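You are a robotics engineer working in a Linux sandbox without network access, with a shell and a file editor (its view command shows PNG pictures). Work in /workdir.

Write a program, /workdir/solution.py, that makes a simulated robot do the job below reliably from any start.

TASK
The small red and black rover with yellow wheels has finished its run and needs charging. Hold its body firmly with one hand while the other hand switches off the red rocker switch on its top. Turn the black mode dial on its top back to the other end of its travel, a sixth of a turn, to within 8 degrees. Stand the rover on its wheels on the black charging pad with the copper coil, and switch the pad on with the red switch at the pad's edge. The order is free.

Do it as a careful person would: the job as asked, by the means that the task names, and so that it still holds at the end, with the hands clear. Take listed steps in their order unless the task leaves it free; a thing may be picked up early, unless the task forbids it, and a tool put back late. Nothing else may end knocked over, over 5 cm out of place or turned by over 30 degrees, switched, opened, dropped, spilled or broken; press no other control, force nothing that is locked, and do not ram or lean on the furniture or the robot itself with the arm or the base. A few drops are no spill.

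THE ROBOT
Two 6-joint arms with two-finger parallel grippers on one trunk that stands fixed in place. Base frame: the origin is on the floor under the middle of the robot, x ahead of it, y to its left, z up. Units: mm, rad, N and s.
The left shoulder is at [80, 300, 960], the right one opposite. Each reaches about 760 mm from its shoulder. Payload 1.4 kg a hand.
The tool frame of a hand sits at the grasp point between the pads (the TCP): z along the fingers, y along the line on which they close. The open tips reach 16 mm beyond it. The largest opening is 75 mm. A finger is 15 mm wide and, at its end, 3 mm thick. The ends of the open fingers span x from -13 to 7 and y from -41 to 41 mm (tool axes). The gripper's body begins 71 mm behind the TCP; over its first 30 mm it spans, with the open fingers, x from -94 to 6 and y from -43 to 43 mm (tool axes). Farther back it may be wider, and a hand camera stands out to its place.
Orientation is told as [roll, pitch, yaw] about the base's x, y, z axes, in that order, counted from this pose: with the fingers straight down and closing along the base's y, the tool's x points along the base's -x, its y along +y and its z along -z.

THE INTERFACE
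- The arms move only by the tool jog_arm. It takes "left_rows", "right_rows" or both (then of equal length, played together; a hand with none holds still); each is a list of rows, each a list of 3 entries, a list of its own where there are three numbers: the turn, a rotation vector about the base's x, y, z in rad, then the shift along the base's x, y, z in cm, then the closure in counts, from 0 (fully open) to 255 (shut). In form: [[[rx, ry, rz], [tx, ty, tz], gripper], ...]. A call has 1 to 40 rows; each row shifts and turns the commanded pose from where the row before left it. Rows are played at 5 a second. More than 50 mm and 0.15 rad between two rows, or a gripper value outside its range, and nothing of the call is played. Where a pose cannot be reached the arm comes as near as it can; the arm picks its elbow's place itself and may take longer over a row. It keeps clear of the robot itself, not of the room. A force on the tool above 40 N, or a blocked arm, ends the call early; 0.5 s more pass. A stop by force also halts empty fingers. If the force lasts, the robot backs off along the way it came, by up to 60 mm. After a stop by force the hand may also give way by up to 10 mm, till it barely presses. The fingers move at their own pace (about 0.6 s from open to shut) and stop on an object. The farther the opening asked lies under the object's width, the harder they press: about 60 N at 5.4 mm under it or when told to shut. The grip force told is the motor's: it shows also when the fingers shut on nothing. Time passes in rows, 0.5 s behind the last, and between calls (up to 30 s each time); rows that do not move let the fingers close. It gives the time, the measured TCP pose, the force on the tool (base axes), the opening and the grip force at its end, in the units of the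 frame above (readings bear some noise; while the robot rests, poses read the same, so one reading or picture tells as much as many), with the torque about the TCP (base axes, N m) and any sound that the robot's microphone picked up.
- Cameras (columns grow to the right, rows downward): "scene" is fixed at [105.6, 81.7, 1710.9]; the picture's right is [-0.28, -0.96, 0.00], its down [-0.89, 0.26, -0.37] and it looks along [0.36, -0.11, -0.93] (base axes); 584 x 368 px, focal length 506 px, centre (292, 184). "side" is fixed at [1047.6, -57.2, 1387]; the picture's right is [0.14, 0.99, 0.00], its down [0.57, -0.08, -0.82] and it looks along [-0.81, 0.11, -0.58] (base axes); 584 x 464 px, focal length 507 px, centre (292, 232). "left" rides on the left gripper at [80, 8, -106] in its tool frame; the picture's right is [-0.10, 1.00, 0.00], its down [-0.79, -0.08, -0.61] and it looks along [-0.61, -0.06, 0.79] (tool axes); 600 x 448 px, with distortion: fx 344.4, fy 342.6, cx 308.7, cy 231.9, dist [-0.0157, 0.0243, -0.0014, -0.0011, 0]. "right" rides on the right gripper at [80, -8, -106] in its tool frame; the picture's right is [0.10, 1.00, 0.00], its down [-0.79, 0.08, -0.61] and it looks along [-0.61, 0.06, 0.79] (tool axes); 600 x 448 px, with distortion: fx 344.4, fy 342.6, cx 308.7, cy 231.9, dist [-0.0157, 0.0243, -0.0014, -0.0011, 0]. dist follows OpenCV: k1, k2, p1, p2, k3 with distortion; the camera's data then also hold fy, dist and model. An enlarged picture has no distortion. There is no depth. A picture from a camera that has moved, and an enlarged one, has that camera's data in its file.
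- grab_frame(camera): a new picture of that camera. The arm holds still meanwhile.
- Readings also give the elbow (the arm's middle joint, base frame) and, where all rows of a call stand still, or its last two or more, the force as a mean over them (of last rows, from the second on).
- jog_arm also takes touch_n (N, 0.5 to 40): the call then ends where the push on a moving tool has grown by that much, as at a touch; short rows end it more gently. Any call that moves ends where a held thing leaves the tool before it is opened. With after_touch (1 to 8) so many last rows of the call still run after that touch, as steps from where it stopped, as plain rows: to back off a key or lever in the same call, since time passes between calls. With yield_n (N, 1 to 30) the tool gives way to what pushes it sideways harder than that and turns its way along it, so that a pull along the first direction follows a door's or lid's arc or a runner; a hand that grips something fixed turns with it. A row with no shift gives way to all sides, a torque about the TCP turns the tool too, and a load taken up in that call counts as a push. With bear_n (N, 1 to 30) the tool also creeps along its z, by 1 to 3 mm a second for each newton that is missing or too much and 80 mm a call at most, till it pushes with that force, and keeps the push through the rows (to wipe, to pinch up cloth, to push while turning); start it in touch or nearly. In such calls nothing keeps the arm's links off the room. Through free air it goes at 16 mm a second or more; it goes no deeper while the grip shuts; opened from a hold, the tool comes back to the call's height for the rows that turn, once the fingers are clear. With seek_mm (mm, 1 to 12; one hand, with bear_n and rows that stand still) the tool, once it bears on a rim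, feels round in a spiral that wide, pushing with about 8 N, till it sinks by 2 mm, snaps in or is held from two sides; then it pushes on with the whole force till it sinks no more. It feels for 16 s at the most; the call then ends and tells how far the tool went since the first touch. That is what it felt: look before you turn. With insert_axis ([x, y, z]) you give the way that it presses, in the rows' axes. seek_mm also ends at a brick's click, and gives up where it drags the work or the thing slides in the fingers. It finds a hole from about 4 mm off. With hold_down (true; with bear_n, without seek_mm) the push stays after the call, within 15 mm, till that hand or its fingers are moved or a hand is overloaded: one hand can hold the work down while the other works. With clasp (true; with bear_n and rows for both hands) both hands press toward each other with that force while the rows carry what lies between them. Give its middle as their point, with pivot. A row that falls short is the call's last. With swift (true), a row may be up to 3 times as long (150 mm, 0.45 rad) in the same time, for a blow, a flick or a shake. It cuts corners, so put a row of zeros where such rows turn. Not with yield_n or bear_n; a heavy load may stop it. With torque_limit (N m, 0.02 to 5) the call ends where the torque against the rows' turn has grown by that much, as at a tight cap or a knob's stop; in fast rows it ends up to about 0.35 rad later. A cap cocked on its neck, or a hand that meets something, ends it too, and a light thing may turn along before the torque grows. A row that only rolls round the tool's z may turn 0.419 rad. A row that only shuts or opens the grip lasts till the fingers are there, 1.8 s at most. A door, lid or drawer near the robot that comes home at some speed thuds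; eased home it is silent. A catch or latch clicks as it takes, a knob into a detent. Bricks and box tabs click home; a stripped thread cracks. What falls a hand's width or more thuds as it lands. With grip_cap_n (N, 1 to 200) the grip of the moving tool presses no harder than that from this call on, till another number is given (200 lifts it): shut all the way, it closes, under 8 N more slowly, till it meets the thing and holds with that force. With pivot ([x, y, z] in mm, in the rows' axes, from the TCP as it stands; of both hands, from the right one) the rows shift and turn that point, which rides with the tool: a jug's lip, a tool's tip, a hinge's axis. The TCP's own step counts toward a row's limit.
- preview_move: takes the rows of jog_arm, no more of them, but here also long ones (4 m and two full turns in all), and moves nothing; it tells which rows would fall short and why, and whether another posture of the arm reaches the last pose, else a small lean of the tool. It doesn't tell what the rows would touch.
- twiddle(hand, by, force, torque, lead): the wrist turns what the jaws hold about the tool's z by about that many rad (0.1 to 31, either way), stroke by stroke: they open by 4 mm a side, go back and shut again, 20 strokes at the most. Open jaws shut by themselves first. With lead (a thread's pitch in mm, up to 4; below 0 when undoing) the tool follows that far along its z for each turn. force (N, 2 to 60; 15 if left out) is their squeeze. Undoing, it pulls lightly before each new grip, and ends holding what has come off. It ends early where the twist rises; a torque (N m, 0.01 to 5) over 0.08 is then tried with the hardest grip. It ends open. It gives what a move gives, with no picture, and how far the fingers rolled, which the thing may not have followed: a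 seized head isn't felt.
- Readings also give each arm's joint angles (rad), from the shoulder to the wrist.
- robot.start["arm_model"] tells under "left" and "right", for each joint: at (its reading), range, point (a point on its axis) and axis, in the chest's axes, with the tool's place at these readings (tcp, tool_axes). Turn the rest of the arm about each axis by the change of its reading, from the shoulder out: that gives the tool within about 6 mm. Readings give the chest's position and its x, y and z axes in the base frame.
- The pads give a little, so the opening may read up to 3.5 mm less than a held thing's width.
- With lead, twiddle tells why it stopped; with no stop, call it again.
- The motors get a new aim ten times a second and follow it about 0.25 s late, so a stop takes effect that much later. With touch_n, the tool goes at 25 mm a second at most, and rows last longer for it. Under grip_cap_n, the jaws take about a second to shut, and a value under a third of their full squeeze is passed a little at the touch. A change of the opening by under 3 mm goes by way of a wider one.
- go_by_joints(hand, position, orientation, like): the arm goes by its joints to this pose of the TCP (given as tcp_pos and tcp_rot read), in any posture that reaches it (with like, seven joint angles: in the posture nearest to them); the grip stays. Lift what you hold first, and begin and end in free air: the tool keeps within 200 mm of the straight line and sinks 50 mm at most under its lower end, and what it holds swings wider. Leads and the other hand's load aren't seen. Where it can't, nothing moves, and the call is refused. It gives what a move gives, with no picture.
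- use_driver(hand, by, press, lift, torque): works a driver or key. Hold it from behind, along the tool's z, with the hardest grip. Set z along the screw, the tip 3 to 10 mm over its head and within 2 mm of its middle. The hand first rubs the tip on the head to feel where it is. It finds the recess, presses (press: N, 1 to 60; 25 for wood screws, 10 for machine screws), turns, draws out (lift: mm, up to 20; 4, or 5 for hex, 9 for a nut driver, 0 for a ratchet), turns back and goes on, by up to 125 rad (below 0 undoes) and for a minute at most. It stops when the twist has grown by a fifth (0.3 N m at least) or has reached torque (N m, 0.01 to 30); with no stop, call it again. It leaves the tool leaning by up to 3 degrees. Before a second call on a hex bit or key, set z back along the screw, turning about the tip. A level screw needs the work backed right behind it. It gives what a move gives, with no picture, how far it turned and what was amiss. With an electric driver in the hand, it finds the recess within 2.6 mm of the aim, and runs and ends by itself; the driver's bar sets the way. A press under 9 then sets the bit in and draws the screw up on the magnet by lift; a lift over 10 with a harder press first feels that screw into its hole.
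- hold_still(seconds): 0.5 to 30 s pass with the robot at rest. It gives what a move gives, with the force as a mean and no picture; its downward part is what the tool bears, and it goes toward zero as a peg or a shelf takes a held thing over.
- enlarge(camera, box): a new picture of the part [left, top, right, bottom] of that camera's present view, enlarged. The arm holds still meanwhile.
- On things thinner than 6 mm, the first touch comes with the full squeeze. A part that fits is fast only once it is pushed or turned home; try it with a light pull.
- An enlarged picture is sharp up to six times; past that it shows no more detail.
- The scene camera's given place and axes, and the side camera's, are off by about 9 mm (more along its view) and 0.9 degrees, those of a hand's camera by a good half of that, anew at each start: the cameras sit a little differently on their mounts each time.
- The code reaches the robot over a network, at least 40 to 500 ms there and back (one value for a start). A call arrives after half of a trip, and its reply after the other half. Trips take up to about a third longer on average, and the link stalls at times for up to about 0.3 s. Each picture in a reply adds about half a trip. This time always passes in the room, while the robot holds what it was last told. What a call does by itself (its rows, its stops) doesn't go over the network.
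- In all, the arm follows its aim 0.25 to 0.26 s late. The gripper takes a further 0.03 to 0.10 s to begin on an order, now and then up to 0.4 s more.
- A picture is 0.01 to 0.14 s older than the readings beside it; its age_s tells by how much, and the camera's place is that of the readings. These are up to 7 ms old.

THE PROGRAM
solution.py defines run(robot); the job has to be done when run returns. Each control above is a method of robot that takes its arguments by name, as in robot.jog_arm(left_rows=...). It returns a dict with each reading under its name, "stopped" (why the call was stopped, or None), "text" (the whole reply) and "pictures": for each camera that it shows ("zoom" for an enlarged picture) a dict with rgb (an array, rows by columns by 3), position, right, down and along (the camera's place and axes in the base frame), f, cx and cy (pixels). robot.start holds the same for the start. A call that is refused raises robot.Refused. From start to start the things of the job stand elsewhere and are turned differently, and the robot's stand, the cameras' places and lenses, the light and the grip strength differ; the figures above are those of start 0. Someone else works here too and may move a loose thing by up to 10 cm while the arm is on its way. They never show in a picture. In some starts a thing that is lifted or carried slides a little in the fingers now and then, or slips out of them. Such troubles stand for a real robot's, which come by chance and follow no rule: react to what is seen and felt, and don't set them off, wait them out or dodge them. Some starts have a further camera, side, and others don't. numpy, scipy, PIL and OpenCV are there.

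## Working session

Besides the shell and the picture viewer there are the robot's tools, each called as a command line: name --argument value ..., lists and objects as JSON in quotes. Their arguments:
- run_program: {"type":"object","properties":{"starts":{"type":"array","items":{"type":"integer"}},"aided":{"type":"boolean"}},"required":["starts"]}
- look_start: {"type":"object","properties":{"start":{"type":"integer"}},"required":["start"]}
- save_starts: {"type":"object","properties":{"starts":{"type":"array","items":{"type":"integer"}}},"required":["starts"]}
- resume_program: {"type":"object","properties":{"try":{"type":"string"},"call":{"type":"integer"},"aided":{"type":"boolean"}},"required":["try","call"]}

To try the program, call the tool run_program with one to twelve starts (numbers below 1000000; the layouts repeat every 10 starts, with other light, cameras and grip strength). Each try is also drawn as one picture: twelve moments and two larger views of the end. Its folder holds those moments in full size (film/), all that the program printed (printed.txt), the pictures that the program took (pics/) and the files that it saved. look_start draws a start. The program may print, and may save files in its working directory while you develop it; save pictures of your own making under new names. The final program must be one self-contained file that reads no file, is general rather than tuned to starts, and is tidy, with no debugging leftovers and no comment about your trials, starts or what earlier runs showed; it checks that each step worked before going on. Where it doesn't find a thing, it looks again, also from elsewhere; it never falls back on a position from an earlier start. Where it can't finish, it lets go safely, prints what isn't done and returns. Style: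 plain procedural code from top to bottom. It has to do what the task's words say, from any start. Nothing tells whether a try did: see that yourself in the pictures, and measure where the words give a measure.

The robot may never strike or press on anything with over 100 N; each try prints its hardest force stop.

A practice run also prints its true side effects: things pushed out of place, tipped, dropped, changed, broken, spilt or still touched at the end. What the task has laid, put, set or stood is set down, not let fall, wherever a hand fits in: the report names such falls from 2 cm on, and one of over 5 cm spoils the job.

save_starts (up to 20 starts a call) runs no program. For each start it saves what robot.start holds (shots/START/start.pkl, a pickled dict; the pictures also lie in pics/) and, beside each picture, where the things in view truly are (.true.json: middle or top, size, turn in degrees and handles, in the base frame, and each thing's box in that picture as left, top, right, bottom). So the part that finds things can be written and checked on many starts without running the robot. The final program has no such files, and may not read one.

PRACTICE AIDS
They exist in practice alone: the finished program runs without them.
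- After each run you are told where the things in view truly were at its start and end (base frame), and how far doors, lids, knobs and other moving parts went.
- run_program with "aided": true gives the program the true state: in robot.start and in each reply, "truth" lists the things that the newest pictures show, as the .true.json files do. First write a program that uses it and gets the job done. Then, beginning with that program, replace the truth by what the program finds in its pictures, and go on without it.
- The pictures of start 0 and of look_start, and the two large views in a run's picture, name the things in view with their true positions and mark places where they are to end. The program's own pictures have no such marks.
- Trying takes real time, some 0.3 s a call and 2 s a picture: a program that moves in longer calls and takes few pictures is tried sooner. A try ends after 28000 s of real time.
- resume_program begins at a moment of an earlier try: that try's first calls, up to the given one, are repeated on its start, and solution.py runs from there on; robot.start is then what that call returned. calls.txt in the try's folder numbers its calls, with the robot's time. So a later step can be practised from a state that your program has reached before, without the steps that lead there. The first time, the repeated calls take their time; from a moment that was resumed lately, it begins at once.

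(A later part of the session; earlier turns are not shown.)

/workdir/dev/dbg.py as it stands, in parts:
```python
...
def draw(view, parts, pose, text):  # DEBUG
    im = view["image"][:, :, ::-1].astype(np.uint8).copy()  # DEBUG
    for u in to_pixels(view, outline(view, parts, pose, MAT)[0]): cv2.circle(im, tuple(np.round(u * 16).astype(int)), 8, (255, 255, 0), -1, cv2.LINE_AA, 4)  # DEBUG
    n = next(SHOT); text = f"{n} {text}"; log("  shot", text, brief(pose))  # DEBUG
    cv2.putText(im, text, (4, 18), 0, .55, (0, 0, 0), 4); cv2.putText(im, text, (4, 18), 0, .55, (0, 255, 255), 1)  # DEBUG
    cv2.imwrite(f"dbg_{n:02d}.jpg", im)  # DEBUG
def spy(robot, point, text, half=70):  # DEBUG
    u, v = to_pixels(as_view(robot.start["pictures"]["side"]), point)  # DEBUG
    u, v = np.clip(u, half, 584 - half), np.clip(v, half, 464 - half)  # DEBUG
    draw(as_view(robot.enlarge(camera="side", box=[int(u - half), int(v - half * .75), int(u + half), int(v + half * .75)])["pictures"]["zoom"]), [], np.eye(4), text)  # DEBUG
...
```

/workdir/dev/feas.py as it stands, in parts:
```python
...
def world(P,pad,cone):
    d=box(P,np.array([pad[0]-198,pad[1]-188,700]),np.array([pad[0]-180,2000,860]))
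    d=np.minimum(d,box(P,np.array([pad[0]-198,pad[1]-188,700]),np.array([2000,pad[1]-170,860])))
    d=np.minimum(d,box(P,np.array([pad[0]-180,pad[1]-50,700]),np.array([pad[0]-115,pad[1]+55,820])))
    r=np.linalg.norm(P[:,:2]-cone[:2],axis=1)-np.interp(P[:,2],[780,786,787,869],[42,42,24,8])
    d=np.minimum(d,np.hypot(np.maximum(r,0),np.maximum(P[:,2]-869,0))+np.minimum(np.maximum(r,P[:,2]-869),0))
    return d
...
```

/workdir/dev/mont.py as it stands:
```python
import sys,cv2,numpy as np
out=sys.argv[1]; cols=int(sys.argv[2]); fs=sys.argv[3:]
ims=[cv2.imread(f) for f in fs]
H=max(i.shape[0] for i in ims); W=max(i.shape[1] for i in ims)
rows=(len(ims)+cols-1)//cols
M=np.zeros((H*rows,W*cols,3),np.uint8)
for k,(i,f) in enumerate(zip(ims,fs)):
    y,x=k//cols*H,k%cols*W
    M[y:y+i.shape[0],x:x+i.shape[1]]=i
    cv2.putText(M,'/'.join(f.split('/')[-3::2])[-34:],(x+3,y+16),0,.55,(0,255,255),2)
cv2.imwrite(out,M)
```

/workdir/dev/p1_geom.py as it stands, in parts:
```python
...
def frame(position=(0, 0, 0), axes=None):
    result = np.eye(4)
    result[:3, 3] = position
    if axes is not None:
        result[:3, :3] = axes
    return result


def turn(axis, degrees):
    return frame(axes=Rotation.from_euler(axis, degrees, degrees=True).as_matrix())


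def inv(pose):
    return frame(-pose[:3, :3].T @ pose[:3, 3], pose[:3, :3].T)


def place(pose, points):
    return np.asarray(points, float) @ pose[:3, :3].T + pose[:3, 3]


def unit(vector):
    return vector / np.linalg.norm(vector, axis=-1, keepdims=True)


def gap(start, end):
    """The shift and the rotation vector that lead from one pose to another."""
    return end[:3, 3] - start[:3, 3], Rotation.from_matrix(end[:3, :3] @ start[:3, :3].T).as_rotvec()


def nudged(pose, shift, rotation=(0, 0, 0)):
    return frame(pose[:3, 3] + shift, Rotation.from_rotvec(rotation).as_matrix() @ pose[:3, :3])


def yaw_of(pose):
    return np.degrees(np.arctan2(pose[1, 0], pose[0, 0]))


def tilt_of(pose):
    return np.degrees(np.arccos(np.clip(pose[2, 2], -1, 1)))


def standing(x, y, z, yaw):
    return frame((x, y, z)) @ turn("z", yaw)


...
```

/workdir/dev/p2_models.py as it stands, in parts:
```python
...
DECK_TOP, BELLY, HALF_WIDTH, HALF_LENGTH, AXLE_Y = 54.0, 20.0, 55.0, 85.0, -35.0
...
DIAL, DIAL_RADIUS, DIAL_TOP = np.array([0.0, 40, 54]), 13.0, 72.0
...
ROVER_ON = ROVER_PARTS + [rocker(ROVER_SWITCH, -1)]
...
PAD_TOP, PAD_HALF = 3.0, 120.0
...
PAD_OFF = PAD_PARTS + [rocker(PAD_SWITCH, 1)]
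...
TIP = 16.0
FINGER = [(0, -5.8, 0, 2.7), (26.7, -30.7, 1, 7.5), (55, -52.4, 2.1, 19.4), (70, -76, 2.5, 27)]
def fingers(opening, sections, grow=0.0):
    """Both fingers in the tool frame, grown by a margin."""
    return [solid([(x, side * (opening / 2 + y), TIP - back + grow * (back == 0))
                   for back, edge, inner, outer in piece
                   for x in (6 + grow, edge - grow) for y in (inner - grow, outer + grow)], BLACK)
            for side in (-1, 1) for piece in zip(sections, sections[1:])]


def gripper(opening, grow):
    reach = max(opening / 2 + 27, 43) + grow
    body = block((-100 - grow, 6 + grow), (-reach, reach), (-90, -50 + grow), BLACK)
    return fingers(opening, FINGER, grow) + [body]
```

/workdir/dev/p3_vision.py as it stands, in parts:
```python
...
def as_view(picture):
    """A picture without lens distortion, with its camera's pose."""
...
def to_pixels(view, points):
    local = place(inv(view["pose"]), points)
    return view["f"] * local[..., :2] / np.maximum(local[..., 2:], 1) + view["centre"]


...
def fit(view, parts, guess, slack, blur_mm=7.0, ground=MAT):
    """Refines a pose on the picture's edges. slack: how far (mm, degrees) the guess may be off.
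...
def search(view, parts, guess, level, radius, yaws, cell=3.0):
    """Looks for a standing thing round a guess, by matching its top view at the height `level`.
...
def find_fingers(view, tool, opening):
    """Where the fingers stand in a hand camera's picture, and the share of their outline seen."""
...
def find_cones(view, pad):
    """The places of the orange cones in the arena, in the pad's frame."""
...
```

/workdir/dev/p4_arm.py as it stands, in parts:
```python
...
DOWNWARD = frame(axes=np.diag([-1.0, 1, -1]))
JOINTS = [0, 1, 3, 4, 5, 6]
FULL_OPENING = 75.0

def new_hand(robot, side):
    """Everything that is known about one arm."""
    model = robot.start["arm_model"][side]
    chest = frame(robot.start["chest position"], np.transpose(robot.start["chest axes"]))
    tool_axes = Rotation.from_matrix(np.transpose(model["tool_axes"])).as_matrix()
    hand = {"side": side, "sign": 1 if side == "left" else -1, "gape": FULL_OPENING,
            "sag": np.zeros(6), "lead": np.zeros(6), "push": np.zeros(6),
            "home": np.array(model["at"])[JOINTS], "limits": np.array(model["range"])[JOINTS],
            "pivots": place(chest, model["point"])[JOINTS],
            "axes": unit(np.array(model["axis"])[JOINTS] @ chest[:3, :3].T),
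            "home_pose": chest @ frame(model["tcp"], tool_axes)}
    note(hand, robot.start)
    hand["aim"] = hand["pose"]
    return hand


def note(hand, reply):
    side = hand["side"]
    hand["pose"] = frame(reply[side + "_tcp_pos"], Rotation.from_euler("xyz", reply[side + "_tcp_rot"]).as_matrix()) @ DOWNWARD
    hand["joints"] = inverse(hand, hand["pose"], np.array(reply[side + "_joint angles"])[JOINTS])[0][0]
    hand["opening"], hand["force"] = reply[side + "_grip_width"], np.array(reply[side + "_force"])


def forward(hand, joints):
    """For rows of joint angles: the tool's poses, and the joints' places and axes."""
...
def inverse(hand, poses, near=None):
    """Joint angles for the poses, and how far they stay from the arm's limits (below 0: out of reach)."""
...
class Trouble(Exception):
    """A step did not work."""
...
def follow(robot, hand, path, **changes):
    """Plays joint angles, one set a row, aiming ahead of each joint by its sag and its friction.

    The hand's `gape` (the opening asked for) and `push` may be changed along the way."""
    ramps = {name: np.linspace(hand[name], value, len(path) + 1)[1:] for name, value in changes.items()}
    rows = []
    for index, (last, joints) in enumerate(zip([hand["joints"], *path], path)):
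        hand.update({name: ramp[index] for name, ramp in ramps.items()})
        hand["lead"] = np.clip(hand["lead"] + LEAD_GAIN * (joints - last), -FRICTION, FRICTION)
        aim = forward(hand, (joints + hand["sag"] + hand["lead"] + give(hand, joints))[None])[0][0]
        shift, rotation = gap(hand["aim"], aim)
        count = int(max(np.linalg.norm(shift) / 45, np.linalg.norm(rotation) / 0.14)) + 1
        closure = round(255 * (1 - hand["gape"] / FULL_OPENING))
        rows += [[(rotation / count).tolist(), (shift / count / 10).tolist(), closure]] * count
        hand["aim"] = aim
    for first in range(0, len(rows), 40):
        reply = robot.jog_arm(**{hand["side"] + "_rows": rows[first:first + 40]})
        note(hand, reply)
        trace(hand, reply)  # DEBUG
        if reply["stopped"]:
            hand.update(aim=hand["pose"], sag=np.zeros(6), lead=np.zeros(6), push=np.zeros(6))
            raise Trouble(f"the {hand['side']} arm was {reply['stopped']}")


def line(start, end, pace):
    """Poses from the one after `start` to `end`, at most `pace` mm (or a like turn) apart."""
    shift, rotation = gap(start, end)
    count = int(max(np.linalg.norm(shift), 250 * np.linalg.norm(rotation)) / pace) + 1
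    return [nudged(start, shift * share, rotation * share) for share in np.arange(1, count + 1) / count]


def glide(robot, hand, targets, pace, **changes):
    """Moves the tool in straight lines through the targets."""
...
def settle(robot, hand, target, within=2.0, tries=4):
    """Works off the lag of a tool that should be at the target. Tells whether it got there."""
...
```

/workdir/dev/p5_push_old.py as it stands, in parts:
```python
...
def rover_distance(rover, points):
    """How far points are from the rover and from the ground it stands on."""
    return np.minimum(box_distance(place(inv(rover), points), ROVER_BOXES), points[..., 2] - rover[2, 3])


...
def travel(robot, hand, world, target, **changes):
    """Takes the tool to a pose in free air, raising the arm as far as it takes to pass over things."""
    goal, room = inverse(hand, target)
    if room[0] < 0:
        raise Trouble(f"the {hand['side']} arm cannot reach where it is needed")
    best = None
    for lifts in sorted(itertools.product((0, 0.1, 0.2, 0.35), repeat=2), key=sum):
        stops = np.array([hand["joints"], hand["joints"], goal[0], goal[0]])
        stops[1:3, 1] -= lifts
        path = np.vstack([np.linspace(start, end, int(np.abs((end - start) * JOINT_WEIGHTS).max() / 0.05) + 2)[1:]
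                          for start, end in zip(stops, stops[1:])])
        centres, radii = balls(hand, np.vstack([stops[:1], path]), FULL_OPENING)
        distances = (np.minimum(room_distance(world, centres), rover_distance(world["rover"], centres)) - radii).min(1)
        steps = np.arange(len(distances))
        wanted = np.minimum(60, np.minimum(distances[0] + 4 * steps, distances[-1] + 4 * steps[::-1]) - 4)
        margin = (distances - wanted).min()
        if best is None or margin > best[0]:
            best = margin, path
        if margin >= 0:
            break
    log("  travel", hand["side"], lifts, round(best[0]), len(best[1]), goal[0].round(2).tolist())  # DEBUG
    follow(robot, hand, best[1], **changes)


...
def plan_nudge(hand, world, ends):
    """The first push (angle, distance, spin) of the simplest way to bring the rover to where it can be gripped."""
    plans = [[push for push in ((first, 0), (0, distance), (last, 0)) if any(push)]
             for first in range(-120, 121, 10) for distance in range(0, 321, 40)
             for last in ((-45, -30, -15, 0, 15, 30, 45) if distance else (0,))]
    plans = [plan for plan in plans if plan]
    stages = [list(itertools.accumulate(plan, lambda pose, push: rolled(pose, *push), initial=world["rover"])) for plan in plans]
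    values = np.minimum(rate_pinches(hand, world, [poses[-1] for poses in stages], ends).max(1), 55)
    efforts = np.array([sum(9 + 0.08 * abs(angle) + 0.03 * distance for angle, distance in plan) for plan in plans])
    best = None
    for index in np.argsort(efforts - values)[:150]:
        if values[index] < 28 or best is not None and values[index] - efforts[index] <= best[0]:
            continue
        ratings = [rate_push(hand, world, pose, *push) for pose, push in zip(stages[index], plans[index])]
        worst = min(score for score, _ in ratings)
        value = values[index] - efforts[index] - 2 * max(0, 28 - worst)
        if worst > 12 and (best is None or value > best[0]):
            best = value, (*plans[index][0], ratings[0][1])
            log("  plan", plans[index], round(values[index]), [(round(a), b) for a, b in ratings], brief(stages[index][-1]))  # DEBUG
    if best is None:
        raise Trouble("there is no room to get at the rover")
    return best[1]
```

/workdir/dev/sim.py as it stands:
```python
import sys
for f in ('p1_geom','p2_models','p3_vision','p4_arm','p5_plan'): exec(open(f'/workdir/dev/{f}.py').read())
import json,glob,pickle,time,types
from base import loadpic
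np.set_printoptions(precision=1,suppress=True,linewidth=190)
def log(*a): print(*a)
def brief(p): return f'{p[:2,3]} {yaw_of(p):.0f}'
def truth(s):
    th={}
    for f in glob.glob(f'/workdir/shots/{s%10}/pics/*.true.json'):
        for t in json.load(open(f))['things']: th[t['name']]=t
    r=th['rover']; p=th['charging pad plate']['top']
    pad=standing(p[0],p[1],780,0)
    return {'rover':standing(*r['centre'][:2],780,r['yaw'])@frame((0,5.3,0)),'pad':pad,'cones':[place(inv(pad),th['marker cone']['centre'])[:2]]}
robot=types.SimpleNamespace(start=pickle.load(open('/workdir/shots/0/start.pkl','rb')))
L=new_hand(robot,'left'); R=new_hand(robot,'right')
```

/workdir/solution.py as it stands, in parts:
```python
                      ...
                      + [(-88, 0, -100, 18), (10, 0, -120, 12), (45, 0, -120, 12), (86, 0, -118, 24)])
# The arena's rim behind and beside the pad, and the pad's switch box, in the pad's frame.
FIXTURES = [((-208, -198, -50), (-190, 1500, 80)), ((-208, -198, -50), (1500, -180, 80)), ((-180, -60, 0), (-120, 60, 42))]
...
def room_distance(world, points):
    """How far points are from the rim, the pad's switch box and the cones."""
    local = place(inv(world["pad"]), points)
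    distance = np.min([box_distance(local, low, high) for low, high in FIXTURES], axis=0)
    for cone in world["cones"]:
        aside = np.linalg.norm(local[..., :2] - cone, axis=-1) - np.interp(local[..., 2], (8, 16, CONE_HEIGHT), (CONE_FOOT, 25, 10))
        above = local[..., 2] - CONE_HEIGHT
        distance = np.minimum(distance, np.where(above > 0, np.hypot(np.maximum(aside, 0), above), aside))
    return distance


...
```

```bash
cd /workdir/dev; cat > p5_plan.py <<'EOF'
# ---------------------------------------------------------------- keeping clear

# Balls (x, y, z, radius) in the tool frame that wrap the gripper's body, its motor and its camera.
HAND_BALLS = np.array([(x, y, -80, 12) for x in (-86, -44, -2) for y in (-32, 0, 32)]
                      + [(-44, 0, z, 32) for z in (-110, -135, -160, -180)]
                      + [(-88, 0, -100, 18), (10, 0, -120, 12), (45, 0, -120, 12), (86, 0, -118, 24)])
# The arena's rim behind and beside the pad, and the pad's switch box, in the pad's frame.
FIXTURES = [((-208, -198, -50), (-190, 1500, 80)), ((-208, -198, -50), (1500, -180, 80)),
            ((-180, -60, 0), (-120, 60, 42))]
ROVER_BOXES = [((-55, -96, 0), (55, 85, 54)), ((-80, -67, 0), (80, -3, 66)), ((-13, 27, 0), (13, 53, 74))]
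ROVER_RIM = np.array([(side * x, y, 20) for side in (-1, 1)
                      for x, y in ((20, -96), (55, -85), (80, -67), (80, -35), (80, -3), (55, 40), (55, 85))])
CONE_HEIGHT, CONE_FOOT = 89.0, 43.0
JOINT_WEIGHTS = np.array([1, 1, 0.7, 0.5, 0.5, 0.4])


def hand_balls(opening):
    """Balls that wrap the hand. Those of the fingers have no radius."""
    return np.vstack([[(x, side * (opening / 2 + outer), TIP - back, 0) for back, edge, _, outer in FINGER
                       for x in (6, edge / 2, edge) for side in (-1, 1)], HAND_BALLS])


def arm_balls(hand, joints, opening):
    """The centres and radii of balls that wrap an arm at each of the joint settings."""
    tools, pivots, _ = forward(hand, joints)
    own = hand_balls(opening)
    centres = own[:, :3] @ tools[:, :3, :3].transpose(0, 2, 1) + tools[:, None, :3, 3]
    outward = unit(pivots[:, 4] - (tools @ (-44, 0, -167, 1))[:, :3])
    links = [pivots[:, 4] + 8 * outward, pivots[:, 4] + 26 * outward, (pivots[:, 3] + pivots[:, 4]) / 2]
    links += [pivots[:, 3] + share * (pivots[:, 2] - pivots[:, 3]) for share in (0, 0.25, 0.5, 0.75, 1)]
    return np.concatenate([centres, np.stack(links, 1)], 1), np.r_[own[:, 3], 36, 36, 38, 45, 42, 42, 42, 45]


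def box_distance(points, boxes):
    beyond = np.array([np.maximum(np.subtract(low, points), np.subtract(points, high)) for low, high in boxes])
    return (np.linalg.norm(np.maximum(beyond, 0), axis=-1) + np.minimum(beyond.max(-1), 0)).min(0)


def room_distance(world, points):
    """How far points are from the rim, the pad's switch box and the cones."""
    local = place(inv(world["pad"]), points)
    distance = box_distance(local, FIXTURES)
    for cone in world["cones"]:
        width = np.interp(local[..., 2], (8, 16, CONE_HEIGHT), (CONE_FOOT, 25, 10))
        aside, above = np.linalg.norm(local[..., :2] - cone, axis=-1) - width, local[..., 2] - CONE_HEIGHT
        distance = np.minimum(distance, np.where(above > 0, np.hypot(np.maximum(aside, 0), above), aside))
    return distance


def rover_distance(rover, points):
    """How far points are from the rover and from the ground it stands on."""
    local = place(inv(rover), points)
    return np.minimum(box_distance(local, ROVER_BOXES), local[..., 2])


def rate(hand, world, poses, opening):
    """Scores an array of tool poses by the arm's clearance (mm) and its room in the joints."""
    joints, room = inverse(hand, poses)
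    scores = 250 * room - 10
    centres, radii = arm_balls(hand, joints[room > 0], opening)
    scores[room > 0] = np.minimum(scores[room > 0], (room_distance(world, centres) - radii).min(1))
    return scores.reshape(np.shape(poses)[:-2])


def travel(robot, hand, world, target, **changes):
    """Takes the tool to a pose in free air, raising the arm as far as it takes to pass over things."""
    goal, room = inverse(hand, target)
    if room[0] < -0.1:
        raise Trouble(f"the {hand['side']} arm cannot reach where it is needed")
    best = None
    for lifts in sorted(itertools.product((0, 0.1, 0.2, 0.35), repeat=2), key=sum):
        stops = np.array([hand["joints"], hand["joints"], goal[0], goal[0]])
        stops[1:3, 1] -= lifts
        path = np.vstack([np.linspace(start, end, int(np.abs((end - start) * JOINT_WEIGHTS).max() / 0.05) + 2)[1:]
                          for start, end in zip(stops, stops[1:])])
        centres, radii = arm_balls(hand, np.vstack([stops[:1], path]), FULL_OPENING)
        distances = (np.minimum(room_distance(world, centres), rover_distance(world["rover"], centres)) - radii).min(1)
        steps = np.arange(len(distances))
        wanted = np.minimum(60, np.minimum(distances[0] + 4 * steps, distances[-1] + 4 * steps[::-1]) - 4)
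        margin = (distances - wanted).min()
        if best is None or margin > best[0]:
            best = margin, path
        if margin >= 0:
            break
    log("  travel", hand["side"], lifts, round(best[0]), len(best[1]), goal[0].round(2).tolist())  # DEBUG
    follow(robot, hand, best[1], **changes)


# ---------------------------------------------------------------- ways to lead the rover by a wheel

WHEEL_RADIUS, WHEEL_BITE, TYRE = 32.0, 9.0, np.arange(56.5, 78)
BERTH, DOCK = standing(0, 0, PAD_TOP, 4), standing(0, 190, 0, 0)


def wheel_grips():
    """Grips across a tyre, each as close to the body as the fingers allow: their poses, sides and scores."""
    edges = np.array([(x, side * y, TIP - back) for back in range(0, 70, 2) for x in (6, -5.8 - 0.93 * back)
                      for y in (WHEEL_RADIUS, 40 + 0.25 * back) for side in (-1, 1)])
    own, grips = hand_balls(FULL_OPENING), []
    for side, yaw, slant, roll in itertools.product((-1, 1), (0, 180), range(-55, 56, 5), range(-30, 31, 10)):
        grip = (frame((0, AXLE_Y, WHEEL_RADIUS)) @ turn("x", roll) @ turn("y", slant) @ turn("z", yaw)
                @ DOWNWARD @ frame((0, 0, WHEEL_BITE - TIP)))
        x, _, z = place(grip, edges).T
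        needed = np.select([z < DECK_TOP + 3, z < DECK_TOP + 15], [HALF_WIDTH + 3, 45], -np.inf) - side * x
        grip = nudged(grip, (side * max(TYRE.mean() + 1, needed.max()), 0, 0))
        x, _, z = place(inv(grip), [(side * spot, AXLE_Y, WHEEL_RADIUS) for spot in TYRE]).T
        touching = np.sum((z < TIP - 2) & (x < 6) & (x > -5.8 - 0.93 * (TIP - z)))
        centres = place(grip, own[:, :3])
        clearance = min((rover_distance(np.eye(4), centres) - own[:, 3])[own[:, 3] > 0].min(), centres[:, 2].min() + 4)
        if touching >= 7 and clearance > 8:
            grips.append((grip, side, min(3 * touching, 10 + 1.5 * clearance)))
    return [np.array(column) for column in zip(*grips)]


def backed(grip):
    """The pose from which a wheel is taken, and to which the hand withdraws."""
    return nudged(grip @ frame((0, 0, -40)), (0, 0, 25))


def routes(world):
    """Ways for the rover to its berth, on which its wheels roll square over the pad's edge."""
    rover, pad = world["rover"], world["pad"]
    wheels = place(inv(pad) @ rover, [(side * 80, AXLE_Y, 0) for side in (-1, 1)])
    ways = [[DOCK, BERTH], [nudged(DOCK, (35, 0, 0)), nudged(BERTH, (30, 60, 0)), BERTH],
            [nudged(inv(pad) @ rover, (50, 30, 0)), DOCK, BERTH]]
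    if np.abs(wheels[:, :2]).max() < PAD_HALF:
        ways = [[BERTH]]
    stops = [[rover] + [pad @ stop for stop in way] for way in ways]
    return [[rover] + [pose for start, end in zip(way, way[1:]) for pose in line(start, end, 20)] for way in stops]


def plan_lead(hands, world, first_hands):
    """The first stage of the easiest way to lead the rover to its berth: hand, grip, wheel's side, rover's poses."""
    grips, sides, quality = wheel_grips()
    best = None
    for route in routes(world):
        poses = np.array(route)
        sweep = np.array([room_distance(world, place(pose, ROVER_RIM)).min() for pose in route])
        sweep += max(15, 35 - sweep[0])
        held = np.vstack([np.minimum(rate(hand, world, poses @ grips[:, None], 64), quality[:, None]) for hand in hands])
        free = np.vstack([rate(hand, world, poses @ np.array([backed(grip) for grip in grips])[:, None], FULL_OPENING)
                          for hand in hands])
        free[:, 0] -= 1000 * np.repeat([all(hand is not other for other in first_hands) for hand in hands], len(grips))
        efforts = np.zeros(len(route))
        for start in range(len(route) - 2, -1, -1):
            scores = np.minimum.accumulate(np.minimum(held, sweep)[:, start:], axis=1)[:, 1:]
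            scores = np.minimum(scores, np.minimum(free[:, start:start + 1], free[:, start + 1:]))
            costs = np.where(scores > 5, 1 + 25 / np.maximum(scores, 1) + efforts[start + 1:], np.inf)
            choice, steps = np.unravel_index(costs.argmin(), costs.shape)
            efforts[start] = costs[choice, steps]
        if np.isfinite(efforts[0]) and (best is None or efforts[0] < best[0]):
            which, index = divmod(choice, len(grips))
            best = efforts[0], hands[which], grips[index], sides[index], route[:steps + 2]
            log("  plan", hands[which]["side"], sides[index], brief(inv(DOWNWARD) @ grips[index]), f"{steps + 1}/{len(route) - 1} score {scores[choice, steps]:.0f} effort {efforts[0]:.1f}")  # DEBUG
        if efforts[0] < 5:
            break
    if best is None:
        raise Trouble("there is no room to get at the rover")
    return best[1:]


# ---------------------------------------------------------------- ways to hold the rover and to work its controls

CASTER = np.array([0.0, 63, 0])
GRIP_DEPTH, ENTRY_PITCH, HELD_PITCH = 32.0, 20.0, 11.0
TIPPED = frame((0, AXLE_Y, WHEEL_RADIUS)) @ turn("x", HELD_PITCH) @ frame((0, -AXLE_Y, -WHEEL_RADIUS))


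def pinch(slant):
    """The hand's poses in the rover's frame for a grip on the body's rear edge, beside the caster.

    They are: on the lookout, behind the edge, round it, and holding it. The open hand points down
    to lay its lower finger along the ground; shutting it raises the rover's rear a little."""
    ahead = (GRIP_DEPTH - HALF_LENGTH + CASTER[1] + 31 * np.sin(np.radians(slant))) / np.cos(np.radians(slant))
    tips = (frame(CASTER) @ turn("z", slant) @ frame((31, -ahead, (BELLY + DECK_TOP) / 2))
            @ turn("x", 90) @ turn("z", 180))
    heading = tips[:3, 2]
    inside = nudged(tips @ turn("x", -ENTRY_PITCH) @ frame((0, 0, -TIP)), (0, 0, 3))
    return np.array([nudged(inside, (0, 0, 75) - 55 * heading), nudged(inside, -58 * heading), inside,
                     TIPPED @ tips @ frame((0, 0, -TIP))])


def plan_pinch(hand, world):
    """The best pinch on the rover as it stands, or None."""
    pinches = np.array([pinch(slant) for slant in range(0, 31, 3)])
    scores = rate(hand, world, world["rover"] @ pinches, FULL_OPENING).min(1)
    log("  pinch scores", scores.round())  # DEBUG
    values = np.minimum(scores, 45) - 0.5 * np.arange(len(scores))
    return pinches[values.argmax()] if scores.max() > 15 else None


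def from_above(hand, tip, yaw):
    """The pose that puts the fingertips at `tip`, leaning outward as far as the reach needs."""
    outward = (tip - hand["pivots"][0]) * (1, 1, 0)
    lean = np.radians(np.clip(0.21 * (np.linalg.norm(outward) - 410), 0, 50))
    return nudged(standing(*tip, yaw) @ DOWNWARD, (0, 0, 0), np.cross(unit(outward), (0, 0, 1)) * lean) @ frame((0, 0, -TIP))


def dial_grip(heading, tilt):
    """A grip across the dial, in the rover's frame, tilted about the line on which the fingers close."""
    tips = frame(DIAL) @ turn("z", heading) @ frame((2, 0, 4 + 6 * np.sin(np.radians(tilt)))) @ turn("y", -tilt)
    return tips @ DOWNWARD @ frame((0, 0, -TIP))


EOF
cat > t25.py <<'EOF'
from sim import *
for s in range(10):
    w=truth(s); t=time.time(); print('layout',s,brief(w['rover']))
    for k in range(5):
        try: h,g,side,route=plan_lead([L,R],w,[L,R])
        except Trouble as e: print(e); break
        w['rover']=route[-1]
        if np.allclose(w['rover'],w['pad']@BERTH): break
    plan_pinch(L,w)
    print('   ',round(time.time()-t,1))
EOF
sed -i 's/^def brief.*/def brief(p): return f"{p[:3,3]} {Rotation.from_matrix(p[:3,:3]).as_euler(chr(88)+chr(89)+chr(90),degrees=True)}"/' sim.py; python3 t25.py
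```

```text
layout 0 [473.4 120.6 780. ] [-0.  0. 30.]
  plan right -1 [ 84.4 -35.  -38.8] [ -0. -15.   0.] 17/17 score 21 effort 2.2
  pinch scores [36. 48. 61. 70. 63. 56. 50. 44. 39. 34. 30.]
    1.2
layout 1 [534.3 286.2 780. ] [-0.  0.  8.]
  plan left -1 [ 84.4 -35.  -38.8] [ -0. -15.   0.] 10/20 score 21 effort 4.4
  plan right -1 [ 84.4 -35.  -38.8] [ -0. -15.   0.] 11/11 score 21 effort 2.2
  pinch scores [36. 48. 61. 70. 63. 56. 50. 44. 39. 34. 30.]
    2.2
layout 2 [513.9 195.2 780. ] [-0.  0. 12.]
  plan left -1 [ 81.7 -35.  -38.6] [ -0. -20.   0.] 10/17 score 16 effort 4.7
  plan right -1 [ 84.4 -35.  -38.8] [ -0. -15.   0.] 7/7 score 21 effort 2.2
  pinch scores [-260. -260.   55.   63.   63.   56.   50.   44.   39.   34.   30.]
    1.8
layout 3 [587.8  49.3 780. ] [-0.  0.  2.]
  plan right -1 [ 81.7 -35.  -38.6] [ -0. -20.   0.] 15/15 score 16 effort 2.6
  pinch scores [10. 71. 72. 70. 63. 56. 50. 44. 39. 34. 30.]
    1.1
layout 4 [508.8  79.  780. ] [ -0.   0. -20.]
  plan left 1 [-72.7 -35.  -38.3] [ -0. -25.   0.] 1/18 score 18 effort 8.3
  plan left -1 [ 78.3 -33.  -37.4] [ 20. -35.   0.] 2/15 score 12 effort 5.7
  plan right -1 [ 81.7 -35.  -38.6] [ -0. -20.   0.] 13/13 score 16 effort 2.6
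  pinch scores [-260. -260. -260.   25.   52.   54.   50.   44.   39.   34.   30.]
    7.4
layout 5 [599.7 175.2 780. ] [-0.  0. 38.]
  plan left -1 [ 75.7 -35.  -37.7] [ -0. -35.   0.] 2/19 score 48 effort 5.9
  plan left -1 [ 82.6 -33.9 -38.2] [ 10. -25.   0.] 20/20 score 7 effort 4.7
  pinch scores [36. 48. 61. 70. 63. 56. 50. 44. 39. 34. 30.]
    2.3
layout 6 [686.6 116.3 780. ] [-0.  0. -6.]
  plan left -1 [ 77.7 -35.  -38.1] [ -0. -30.   0.] 4/19 score 42 effort 6.0
  plan left -1 [ 79.3 -35.  -38.3] [ -0. -25.   0.] 7/19 score 20 effort 4.6
  plan right -1 [ 81.7 -35.  -38.6] [ -0. -20.   0.] 13/13 score 16 effort 2.6
  pinch scores [55. 68. 78. 70. 63. 56. 50. 44. 39. 34. 30.]
    3.2
layout 7 [543.6 226.  780. ] [ -0.   0. -18.]
  plan left -1 [ 84.4 -35.  -38.8] [ -0. -15.   0.] 8/20 score 21 effort 4.4
  plan right -1 [ 84.4 -35.  -38.8] [ -0. -15.   0.] 12/12 score 21 effort 2.2
  pinch scores [55. 68. 78. 70. 63. 56. 50. 44. 39. 34. 30.]
    2.3
layout 8 [538.2  54.3 780. ] [-0.  0. -2.]
  plan right -1 [ 84.4 -35.  -38.8] [ -0. -15.   0.] 13/13 score 21 effort 2.2
  pinch scores [-260. -260. -260.   25.   52.   54.   50.   44.   39.   34.   30.]
    1.0
layout 9 [541.3 145.8 780. ] [-0.  0. 44.]
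  plan left -1 [ 81.7 -35.  -38.6] [ -0. -20.   0.] 4/20 score 26 effort 4.1
  plan right -1 [ 84.4 -35.  -38.8] [ -0. -15.   0.] 16/16 score 21 effort 2.2
  pinch scores [55. 68. 78. 70. 63. 56. 50. 44. 39. 34. 30.]
    3.0
```

```bash
cd /workdir/dev; python3 - <<'EOF'
import re
s=open('p4_arm.py').read()
s=s.replace('''"sag": np.zeros(6), "lead": np.zeros(6), "push": np.zeros(6),
''','''"sag": np.zeros(6), "lead": np.zeros(6), "push": np.zeros(6), "squeeze": FULL_SQUEEZE,
''')
s=s.replace('FULL_OPENING = 75.0','FULL_OPENING, FULL_SQUEEZE = 75.0, 200.0')
s=s.replace('''    hand["opening"], hand["force"] = reply[side + "_grip_width"], np.array(reply[side + "_force"])
''','''    hand["opening"], hand["grip force"] = reply[side + "_grip_width"], reply[side + "_gripper_force"]
    hand["force"] = np.array(reply[side + "_force"])
''')
s=s.replace('''robot.jog_arm(**{hand["side"] + "_rows": rows[first:first + 40]})''','''robot.jog_arm(**{hand["side"] + "_rows": rows[first:first + 40]}, grip_cap_n=hand["squeeze"])''')
open('p4_arm.py','w').write(s)
EOF
cat > p6_look.py <<'EOF'
# ---------------------------------------------------------------- finding the things

WORKSPACE = standing(540, 60, 780, 0)


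def picture(robot, camera):
    return as_view(robot.grab_frame(camera=camera)["pictures"][camera])


def close_up(robot, camera, view, point, radius):
    """An enlarged view of what lies within `radius` of a point."""
    half = radius * view["f"] / np.linalg.norm(point - view["pose"][:3, 3])
    size = np.array(view["image"].shape[1::-1])
    middle = np.clip(to_pixels(view, point), half, size - half)
    box = np.r_[np.maximum(middle - half, 0), np.minimum(middle + half, size)]
    return as_view(robot.enlarge(camera=camera, box=box.astype(int).tolist())["pictures"]["zoom"])


def find_in_room(robot, camera, view, parts, level, radius):
    """Finds a thing with a fixed camera. Gives its pose and an enlarged view of it, or None."""
    for _, guess in search(view, parts, WORKSPACE, level, 450, range(0, 360, 6), 4.0):
        zoom = close_up(robot, camera, view, place(guess, (0, 0, level)), radius)
        pose, share = fit(zoom, parts, guess, (25, 2))
        draw(zoom, parts, pose, f"{camera} {share:.2f}")  # DEBUG
        if share > 0.42:
            return pose, zoom
    return None


def survey(robot, world):
    """Finds the pad, the rover and the cones with a fixed camera."""
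    for camera in [name for name in ("scene", "side") if name in robot.start["pictures"]]:
        view = picture(robot, camera)
        pad = find_in_room(robot, camera, view, PAD_OFF, PAD_TOP, 210)
        rover = pad and find_in_room(robot, camera, view, ROVER_ON, DECK_TOP, 125)
        if rover:
            offset = inv(pad[0]) @ rover[0]
            world["pad"] = standing(*pad[0][:3, 3], yaw_of(pad[0]))
            world["rover"] = world["pad"] @ standing(*offset[:2, 3], 0, yaw_of(offset))
            world["cones"] = find_cones(view, pad[0])
            log("survey pad", brief(world["pad"]), "rover", brief(offset), world["cones"])  # DEBUG
            return
    raise Trouble("the rover or the pad is not in sight")


def park(robot, hand, world):
    """Opens the hand and takes it up and aside, out of the fixed cameras' view."""
    target = standing(300, 560 * hand["sign"], 960, 45 * hand["sign"]) @ DOWNWARD
    if "rover" not in world:
        glide(robot, hand, [nudged(hand["pose"], (0, 0, max(0, 960 - hand["pose"][2, 3]))), target], 30)
    elif np.linalg.norm(gap(hand["pose"], target)[0]) > 40:
        travel(robot, hand, world, target, gape=FULL_OPENING)


def calibrate(robot, hand):
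    """Finds where the hand's camera sits by the fingers that it sees against two backgrounds."""
    view = picture(robot, hand["side"])
    view["image"] = np.maximum(view["image"], as_view(robot.start["pictures"][hand["side"]])["image"])
    tool, share = find_fingers(view, hand["pose"], hand["opening"])
    hand["eye"] = inv(tool) @ view["pose"]
    draw(view, fingers(75, FINGER[:3]), tool, f"fingers {share:.2f}")  # DEBUG


def hand_view(robot, hand, screens=()):
    view = picture(robot, hand["side"])
    return dict(view, pose=hand["pose"] @ hand["eye"], screens=[(gripper(hand["opening"], 3), hand["pose"]), *screens])


def look(robot, hand, parts, guess, level, radius, screens=()):
    """Finds a thing within `radius` of a guess with a hand's camera, in the frame of that hand's readings."""
    view = hand_view(robot, hand, screens)
    starts = [guess] + [pose for _, pose in search(view, parts, guess, level, radius, range(-32, 33, 4))]
    fits = [fit(view, parts, start, (20, 6), 10) for start in starts]
    pose, share = max(fits, key=lambda item: item[1])
    draw(view, parts, pose, f"look {share:.2f} " + " ".join(f"{s:.2f}" for _, s in fits))  # DEBUG
    log("  off", *[np.round(v, 1) for v in (gap(guess, pose)[0], np.degrees(gap(guess, pose)[1]))])  # DEBUG
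    if share < 0.3 or tilt_of(inv(guess) @ pose) > 12:
        raise Trouble("the hand's camera does not find what it looks for")
    return pose


def look_again(robot, hand, parts, guess, screens=()):
    """Refines a pose from near by."""
    view = hand_view(robot, hand, screens)
    pose, share = fit(view, parts, guess, (5, 1.5), 5)
    draw(view, parts, pose, f"again {share:.2f}")  # DEBUG
    log("  off", *[np.round(v, 1) for v in (gap(guess, pose)[0], np.degrees(gap(guess, pose)[1]))])  # DEBUG
    if share < 0.22:
        raise Trouble("what the hand went for is no longer there")
    return pose


EOF
cat > p7_task.py <<'EOF'
# ---------------------------------------------------------------- the steps of the job

WHEEL_LIFT, WHEEL_LOAD = 8.0, 2.0


def shut(robot, hand, gape):
    """Changes the opening where the hand stands."""
    hand["gape"] = gape
    follow(robot, hand, [hand["joints"]] * 4)


def go(robot, hand, targets, pace, within=2.0, **changes):
    glide(robot, hand, targets, pace, **changes)
    return settle(robot, hand, targets[-1], within)


def lead_rover(robot, hands, world):
    """Takes a wheel and rolls the rover toward the middle of the pad, as far as that grip allows."""
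    hand, grip, _, _ = plan_lead(hands, world, hands)
    travel(robot, hand, world, nudged(world["rover"] @ backed(grip), (0, 0, 70)))
    seen = look(robot, hand, ROVER_ON, world["rover"], DECK_TOP, 130)
    if np.linalg.norm(gap(world["rover"], seen)[0][:2]) > 35:
        raise Trouble("the rover has been moved")
    local = dict(world, rover=seen, pad=seen @ inv(world["rover"]) @ world["pad"])
    _, grip, side, route = plan_lead(hands, local, [hand])
    route = [inv(seen) @ pose for pose in route]
    travel(robot, hand, local, seen @ backed(grip))
    settle(robot, hand, seen @ backed(grip), 4)
    seen = look_again(robot, hand, ROVER_ON, seen)
    level = standing(*seen[:3, 3], yaw_of(seen))
    far_wheel = frame((-side * TYRE[-1], 0, 0))
    heeled = far_wheel @ turn("y", -side * np.degrees(WHEEL_LIFT / 145)) @ inv(far_wheel)
    try:
        go(robot, hand, [seen @ grip @ frame((0, 0, -32))], 8, 1.5)
        go(robot, hand, [seen @ grip], 6)
        spy(robot, seen[:3, 3], "round wheel")  # DEBUG
        shut(robot, hand, 2 * WHEEL_RADIUS - 8)
        if hand["opening"] < 2 * WHEEL_RADIUS - 6 or hand["opening"] > 2 * WHEEL_RADIUS + 3:
            raise Trouble("the fingers missed the wheel")
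        held = inv(level) @ seen @ grip
        go(robot, hand, [level @ heeled @ held], 3, 3, push=np.array([0, 0, WHEEL_LOAD, 0, 0, 0]))
        spy(robot, seen[:3, 3], "lifted")  # DEBUG
        for first in range(1, len(route), 4):
            go(robot, hand, [level @ pose @ heeled @ held for pose in route[first:first + 4]], 8, 4)
            spy(robot, (level @ route[first])[:3, 3], "led", 90)  # DEBUG
            if hand["opening"] < 2 * WHEEL_RADIUS - 6:
                raise Trouble("the wheel slipped from the fingers")
        go(robot, hand, [level @ route[-1] @ held], 3, push=np.zeros(6))
    finally:
        shut(robot, hand, FULL_OPENING)
        glide(robot, hand, [hand["pose"] @ frame((0, 0, -30)), backed(hand["pose"])], 8, push=np.zeros(6))
        world["rover"] = world["rover"] @ route[-1]


def on_pad(world):
    offset = inv(world["pad"] @ BERTH) @ world["rover"]
    return np.linalg.norm(offset[:2, 3]) < 10 and abs(yaw_of(offset)) < 10


EOF
cat > e6.py <<'EOF'
def run(robot):
    hands=[new_hand(robot,s) for s in('left','right')]; world={}
    for h in hands: park(robot,h,world); calibrate(robot,h)
    for k in range(5):
        try:
            for h in hands: park(robot,h,world)
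            survey(robot,world)
            if on_pad(world): break
            lead_rover(robot,hands,world)
        except Trouble as e: print(e); log('TROUBLE',e)
    print(k)
EOF
cat > mk.sh <<'EOF'
#!/bin/bash
cd /workdir/dev; cat p1_geom.py p2_models.py p3_vision.py p4_arm.py p5_plan.py p6_look.py p7_task.py "$@" > ../solution.py; python3 -m py_compile ../solution.py
EOF
./mk.sh dbg.py e6.py; python3 -m pyflakes ../solution.py 2>&1 | head
```

```text
python3.13: No module named pyflakes
```

run_program --starts '[3]'

```text
start 3: the program ran to its end; ended at 25 s after 21 calls; force stops 0; side effects: none; picture: runs/014_start3/film.png
truly, at the start (base frame, mm): rover middle [588.0, 44.0, 807.0], turned 2.0 degrees; rover power switch middle [556.0, 9.0, 836.0], turned to 12.0 degrees (shut -12.0, open 12.0); rover mode dial middle [586.0, 90.0, 844.0], turned to 60.0 degrees (shut 0.0, open 60.0); charging pad plate top [530.0, -200.0, 783.0], turned 0.0 degrees; charging pad power switch middle [380.0, -181.0, 812.0], turned to -12.0 degrees (shut -12.0, open 12.0); marker cone middle [510.0, 292.0, 824.0], turned 51.0 degrees; rover right wheel middle [521.0, 13.0, 812.0], turned to 0.0 degrees (shut 0.0, open 360.0); rover go button middle [615.0, 1.0, 838.0], slid to -0.0 (shut 0.0, open 3.0); rover left wheel middle [657.0, 17.0, 812.0], turned to 0.0 degrees (shut 0.0, open 360.0)
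truly, at the end (base frame, mm): rover middle [588.0, 44.0, 807.0], turned 2.0 degrees; rover power switch middle [556.0, 9.0, 836.0], turned to 12.0 degrees (shut -12.0, open 12.0); rover mode dial middle [586.0, 90.0, 844.0], turned to 60.0 degrees (shut 0.0, open 60.0); charging pad plate top [530.0, -200.0, 783.0], turned 0.0 degrees; charging pad power switch middle [380.0, -181.0, 812.0], turned to -12.0 degrees (shut -12.0, open 12.0); marker cone middle [510.0, 292.0, 824.0], turned 51.0 degrees
truly, parts that move: rover power switch turns from -12 (shut) to 12 (open) degrees: 12 at the start, 12 to 12 on the way, 12 at the end; rover mode dial turns from 0 (shut) to 60 (open) degrees: 60 at the start, 60 to 60 on the way, 60 at the end; charging pad power switch turns from -12 (shut) to 12 (open) degrees: -12 at the start, -12 to -12 on the way, -12 at the end; rover right wheel turns from 0 (shut) to 360 (open) degrees: 0 at the start, 0 to 0 on the way, 0 at the end; rover go button slides from 0 (shut) to 3 (open) mm: -0 at the start, -0 to -0 on the way, -0 at the end; rover left wheel turns from 0 (shut) to 360 (open) degrees: 0 at the start, 0 to 0 on the way, 0 at the end
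the left arm cannot reach where it is needed
the left arm cannot reach where it is needed
the left arm cannot reach where it is needed
the left arm cannot reach where it is needed
the left arm cannot reach where it is needed
4
```

```bash
cd /workdir/runs/014_start3; head -20 log.txt; python3 ../../dev/mont.py /workdir/dev/m.png 2 dbg_00.jpg dbg_01.jpg dbg_02.jpg dbg_03.jpg
```

```text
    l [298.4 563.2 958.7] lag [ 0.3 -1.8 -1.8] F [4.3 3.6 2.5] w 75.0 0.1 
  shot 0 fingers 0.94 [294.9 563.2 968.5] [ 179.4   -0.2 -135.2]
    r [ 299.9 -557.8  956.9] lag [ 0.3 -2.3 -0. ] F [-5.3  5.3 -1.9] w 74.8 0.2 
  shot 1 fingers 0.97 [ 296.  -562.   954.2] [-179.8   -0.2  135.2]
    l [299.9 561.2 960. ] lag [ 0.8 -2.6  3. ] F [4.  5.5 2. ] w 75.0 0.1 
    r [ 301.1 -559.6  957.2] lag [-1.  -1.6 -0.5] F [ 2.6 -1.6  1. ] w 74.8 0.0 
  shot 2 scene 0.94 [ 544.4 -197.7  795.4] [ 0.1 -0.7 -0.5]
  shot 3 scene 0.83 [603.5  52.2 799.2] [-0.3 -0.2  1.3]
survey pad [ 544.4 -197.7  795.4] [ 0.   0.  -0.5] rover [ 57.  250.4   2.5] [-0.4  0.4  1.8] [array([-21.3, 491.4])]
  plan left -1 [ 81.7 -35.  -38.6] [  0. -20.   0.] 2/15 score 22 effort 4.3
TROUBLE the left arm cannot reach where it is needed
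  shot 4 scene 0.94 [ 544.4 -197.7  795.4] [ 0.1 -0.7 -0.5]
  shot 5 scene 0.83 [603.5  52.2 799.1] [-0.3 -0.2  1.3]
survey pad [ 544.4 -197.7  795.4] [ 0.   0.  -0.5] rover [ 57.1 250.4   2.5] [-0.4  0.4  1.8] [array([-21.3, 491.4])]
  plan left -1 [ 81.7 -35.  -38.6] [  0. -20.   0.] 2/15 score 22 effort 4.3
TROUBLE the left arm cannot reach where it is needed
  shot 6 scene 0.94 [ 544.4 -197.7  795.4] [ 0.1 -0.6 -0.5]
  shot 7 scene 0.83 [603.5  52.2 799.1] [-0.3 -0.2  1.3]
survey pad [ 544.4 -197.7  795.4] [ 0.   0.  -0.5] rover [ 57.1 250.4   2.5] [-0.4  0.4  1.8] [array([-21.3, 491.4])]
  plan left -1 [ 81.7 -35.  -38.6] [  0. -20.   0.] 2/15 score 22 effort 4.3
```

View /workdir/dev/m.png

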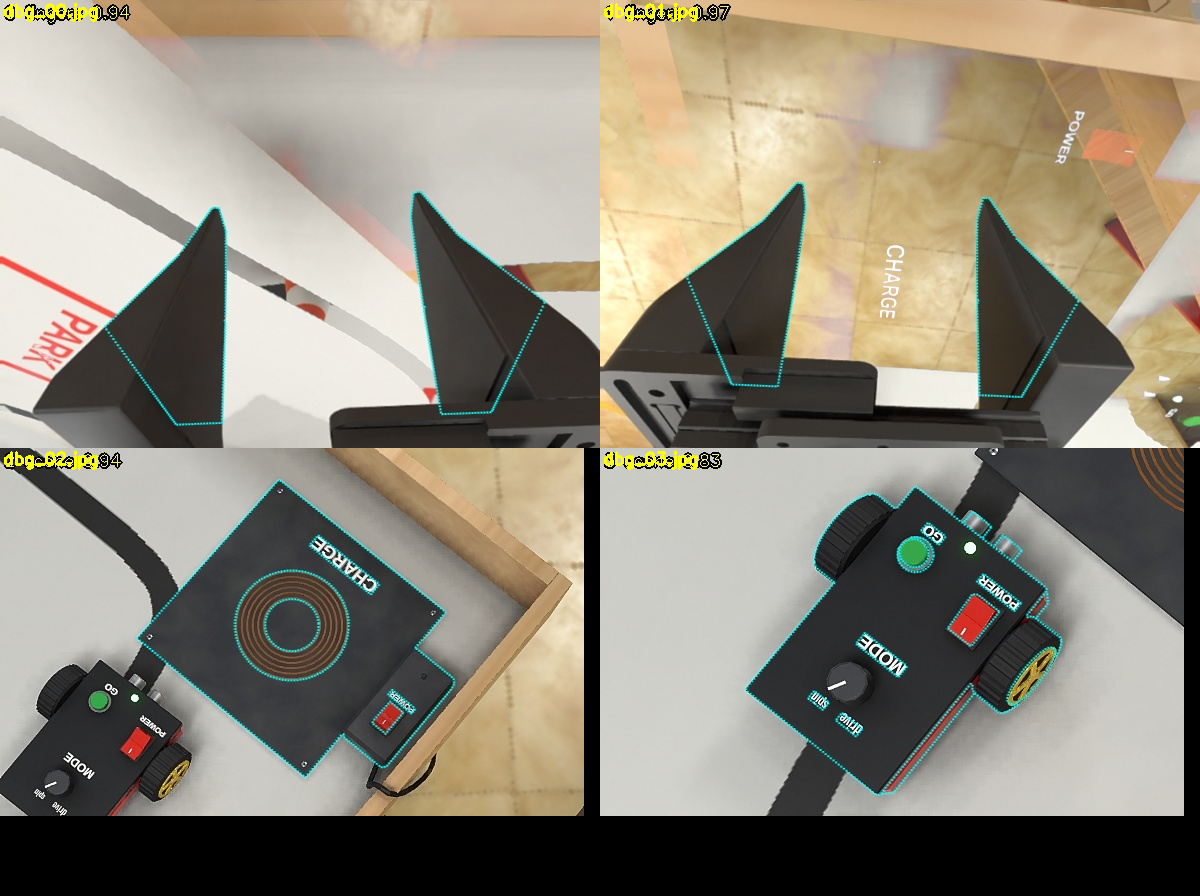

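```bash
cd /workdir/dev; python3 - <<'EOF'
s=open('p5_plan.py').read()
s=s.replace('''# ---------------------------------------------------------------- ways to lead''','''def leaning(hand, point, lean, yaw):
    """The tool's pose at a point, leaning outward from the shoulder by so many degrees."""
    outward = unit((point - hand["pivots"][0]) * (1, 1, 0))
    return nudged(standing(*point, yaw) @ DOWNWARD, (0, 0, 0), np.cross(outward, (0, 0, 1)) * np.radians(lean))


def lookout(hand, world, point, distance):
    """The steepest pose in reach from which the hand's camera has a point in view beyond the fingers."""
    outward = point - hand["pivots"][0]
    bearing = np.degrees(np.arctan2(outward[1], outward[0]))
    eye = frame(distance * np.array([0.5, 0, -0.87]) - (80, 0, -106))
    poses = np.array([leaning(hand, point, lean, bearing) @ eye for lean in range(0, 56, 5)])
    return poses[np.minimum(rate(hand, world, poses, FULL_OPENING), 30).argmax()]


# ---------------------------------------------------------------- ways to lead''')
s=s.replace('''    outward = (tip - hand["pivots"][0]) * (1, 1, 0)
    lean = np.radians(np.clip(0.21 * (np.linalg.norm(outward) - 410), 0, 50))
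    return nudged(standing(*tip, yaw) @ DOWNWARD, (0, 0, 0), np.cross(unit(outward), (0, 0, 1)) * lean) @ frame((0, 0, -TIP))
''','''    lean = np.clip(0.21 * (np.linalg.norm((tip - hand["pivots"][0])[:2]) - 410), 0, 50)
    return leaning(hand, tip, lean, yaw) @ frame((0, 0, -TIP))
''')
open('p5_plan.py','w').write(s)
s=open('p7_task.py').read()
a=s.index('    hand, grip, _, _ = plan_lead'); b=s.index('    route = [inv(seen)')
s=s[:a]+'''    hand = min(hands, key=lambda each: np.linalg.norm(each["pivots"][0] - world["rover"][:3, 3]))
    local = sight_rover(robot, hand, world)
    chosen, grip, side, route = plan_lead(hands, local, hands)
    if chosen is not hand:
        park(robot, hand, world)
        local = sight_rover(robot, chosen, world)
        hand, grip, side, route = plan_lead(hands, local, [chosen])
    seen = local["rover"]
'''+s[b:]
s=s.replace('''def lead_rover(''','''def sight_rover(robot, hand, world):
    """Looks at the rover from above. Gives the world as it lies in the frame of that hand's readings."""
    travel(robot, hand, world, lookout(hand, world, place(world["rover"], (0, 0, DECK_TOP)), 270))
    seen = look(robot, hand, ROVER_ON, world["rover"], DECK_TOP, 130)
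    if np.linalg.norm(gap(world["rover"], seen)[0][:2]) > 40:
        raise Trouble("the rover has been moved")
    return dict(world, rover=seen, pad=seen @ inv(world["rover"]) @ world["pad"])


def lead_rover(''')
open('p7_task.py','w').write(s)
EOF
./mk.sh dbg.py e6.py
```

```text
(no output)
```

run_program --starts '[3]'

```text
start 3: the program ran to its end; ended at 137 s after 83 calls; force stops 0; side effects: none; picture: runs/015_start3/film.png
truly, at the start (base frame, mm): rover middle [588.0, 44.0, 807.0], turned 2.0 degrees; rover power switch middle [556.0, 9.0, 836.0], turned to 12.0 degrees (shut -12.0, open 12.0); rover mode dial middle [586.0, 90.0, 844.0], turned to 60.0 degrees (shut 0.0, open 60.0); charging pad plate top [530.0, -200.0, 783.0], turned 0.0 degrees; charging pad power switch middle [380.0, -181.0, 812.0], turned to -12.0 degrees (shut -12.0, open 12.0); marker cone middle [510.0, 292.0, 824.0], turned 51.0 degrees; rover right wheel middle [521.0, 13.0, 812.0], turned to 0.0 degrees (shut 0.0, open 360.0); rover go button middle [615.0, 1.0, 838.0], slid to -0.0 (shut 0.0, open 3.0); rover left wheel middle [657.0, 17.0, 812.0], turned to 0.0 degrees (shut 0.0, open 360.0)
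truly, at the end (base frame, mm): rover middle [528.0, -208.0, 810.0], turned 5.0 degrees; rover power switch middle [498.0, -244.0, 839.0], turned to 12.0 degrees (shut -12.0, open 12.0); rover mode dial middle [525.0, -162.0, 847.0], turned to 60.0 degrees (shut 0.0, open 60.0); charging pad plate top [530.0, -200.0, 783.0], turned 0.0 degrees; charging pad power switch middle [380.0, -181.0, 812.0], turned to -12.0 degrees (shut -12.0, open 12.0); marker cone middle [510.0, 292.0, 824.0], turned 51.0 degrees; rover right wheel middle [463.0, -243.0, 815.0], turned to 10.8 degrees (shut 0.0, open 360.0); rover go button middle [557.0, -250.0, 841.0], slid to -0.0 (shut 0.0, open 3.0)
truly, parts that move: rover power switch turns from -12 (shut) to 12 (open) degrees: 12 at the start, 12 to 12 on the way, 12 at the end; rover mode dial turns from 0 (shut) to 60 (open) degrees: 60 at the start, 60 to 60 on the way, 60 at the end; charging pad power switch turns from -12 (shut) to 12 (open) degrees: -12 at the start, -12 to -12 on the way, -12 at the end; rover right wheel turns from 0 (shut) to 360 (open) degrees: 0 at the start, -0.2 to 10.8 on the way, 10.8 at the end; rover go button slides from 0 (shut) to 3 (open) mm: -0 at the start, -0 to -0 on the way, -0 at the end; rover left wheel turns from 0 (shut) to 360 (open) degrees: 0 at the start, -0.1 to 348.6 on the way, 348.6 at the end
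2
```

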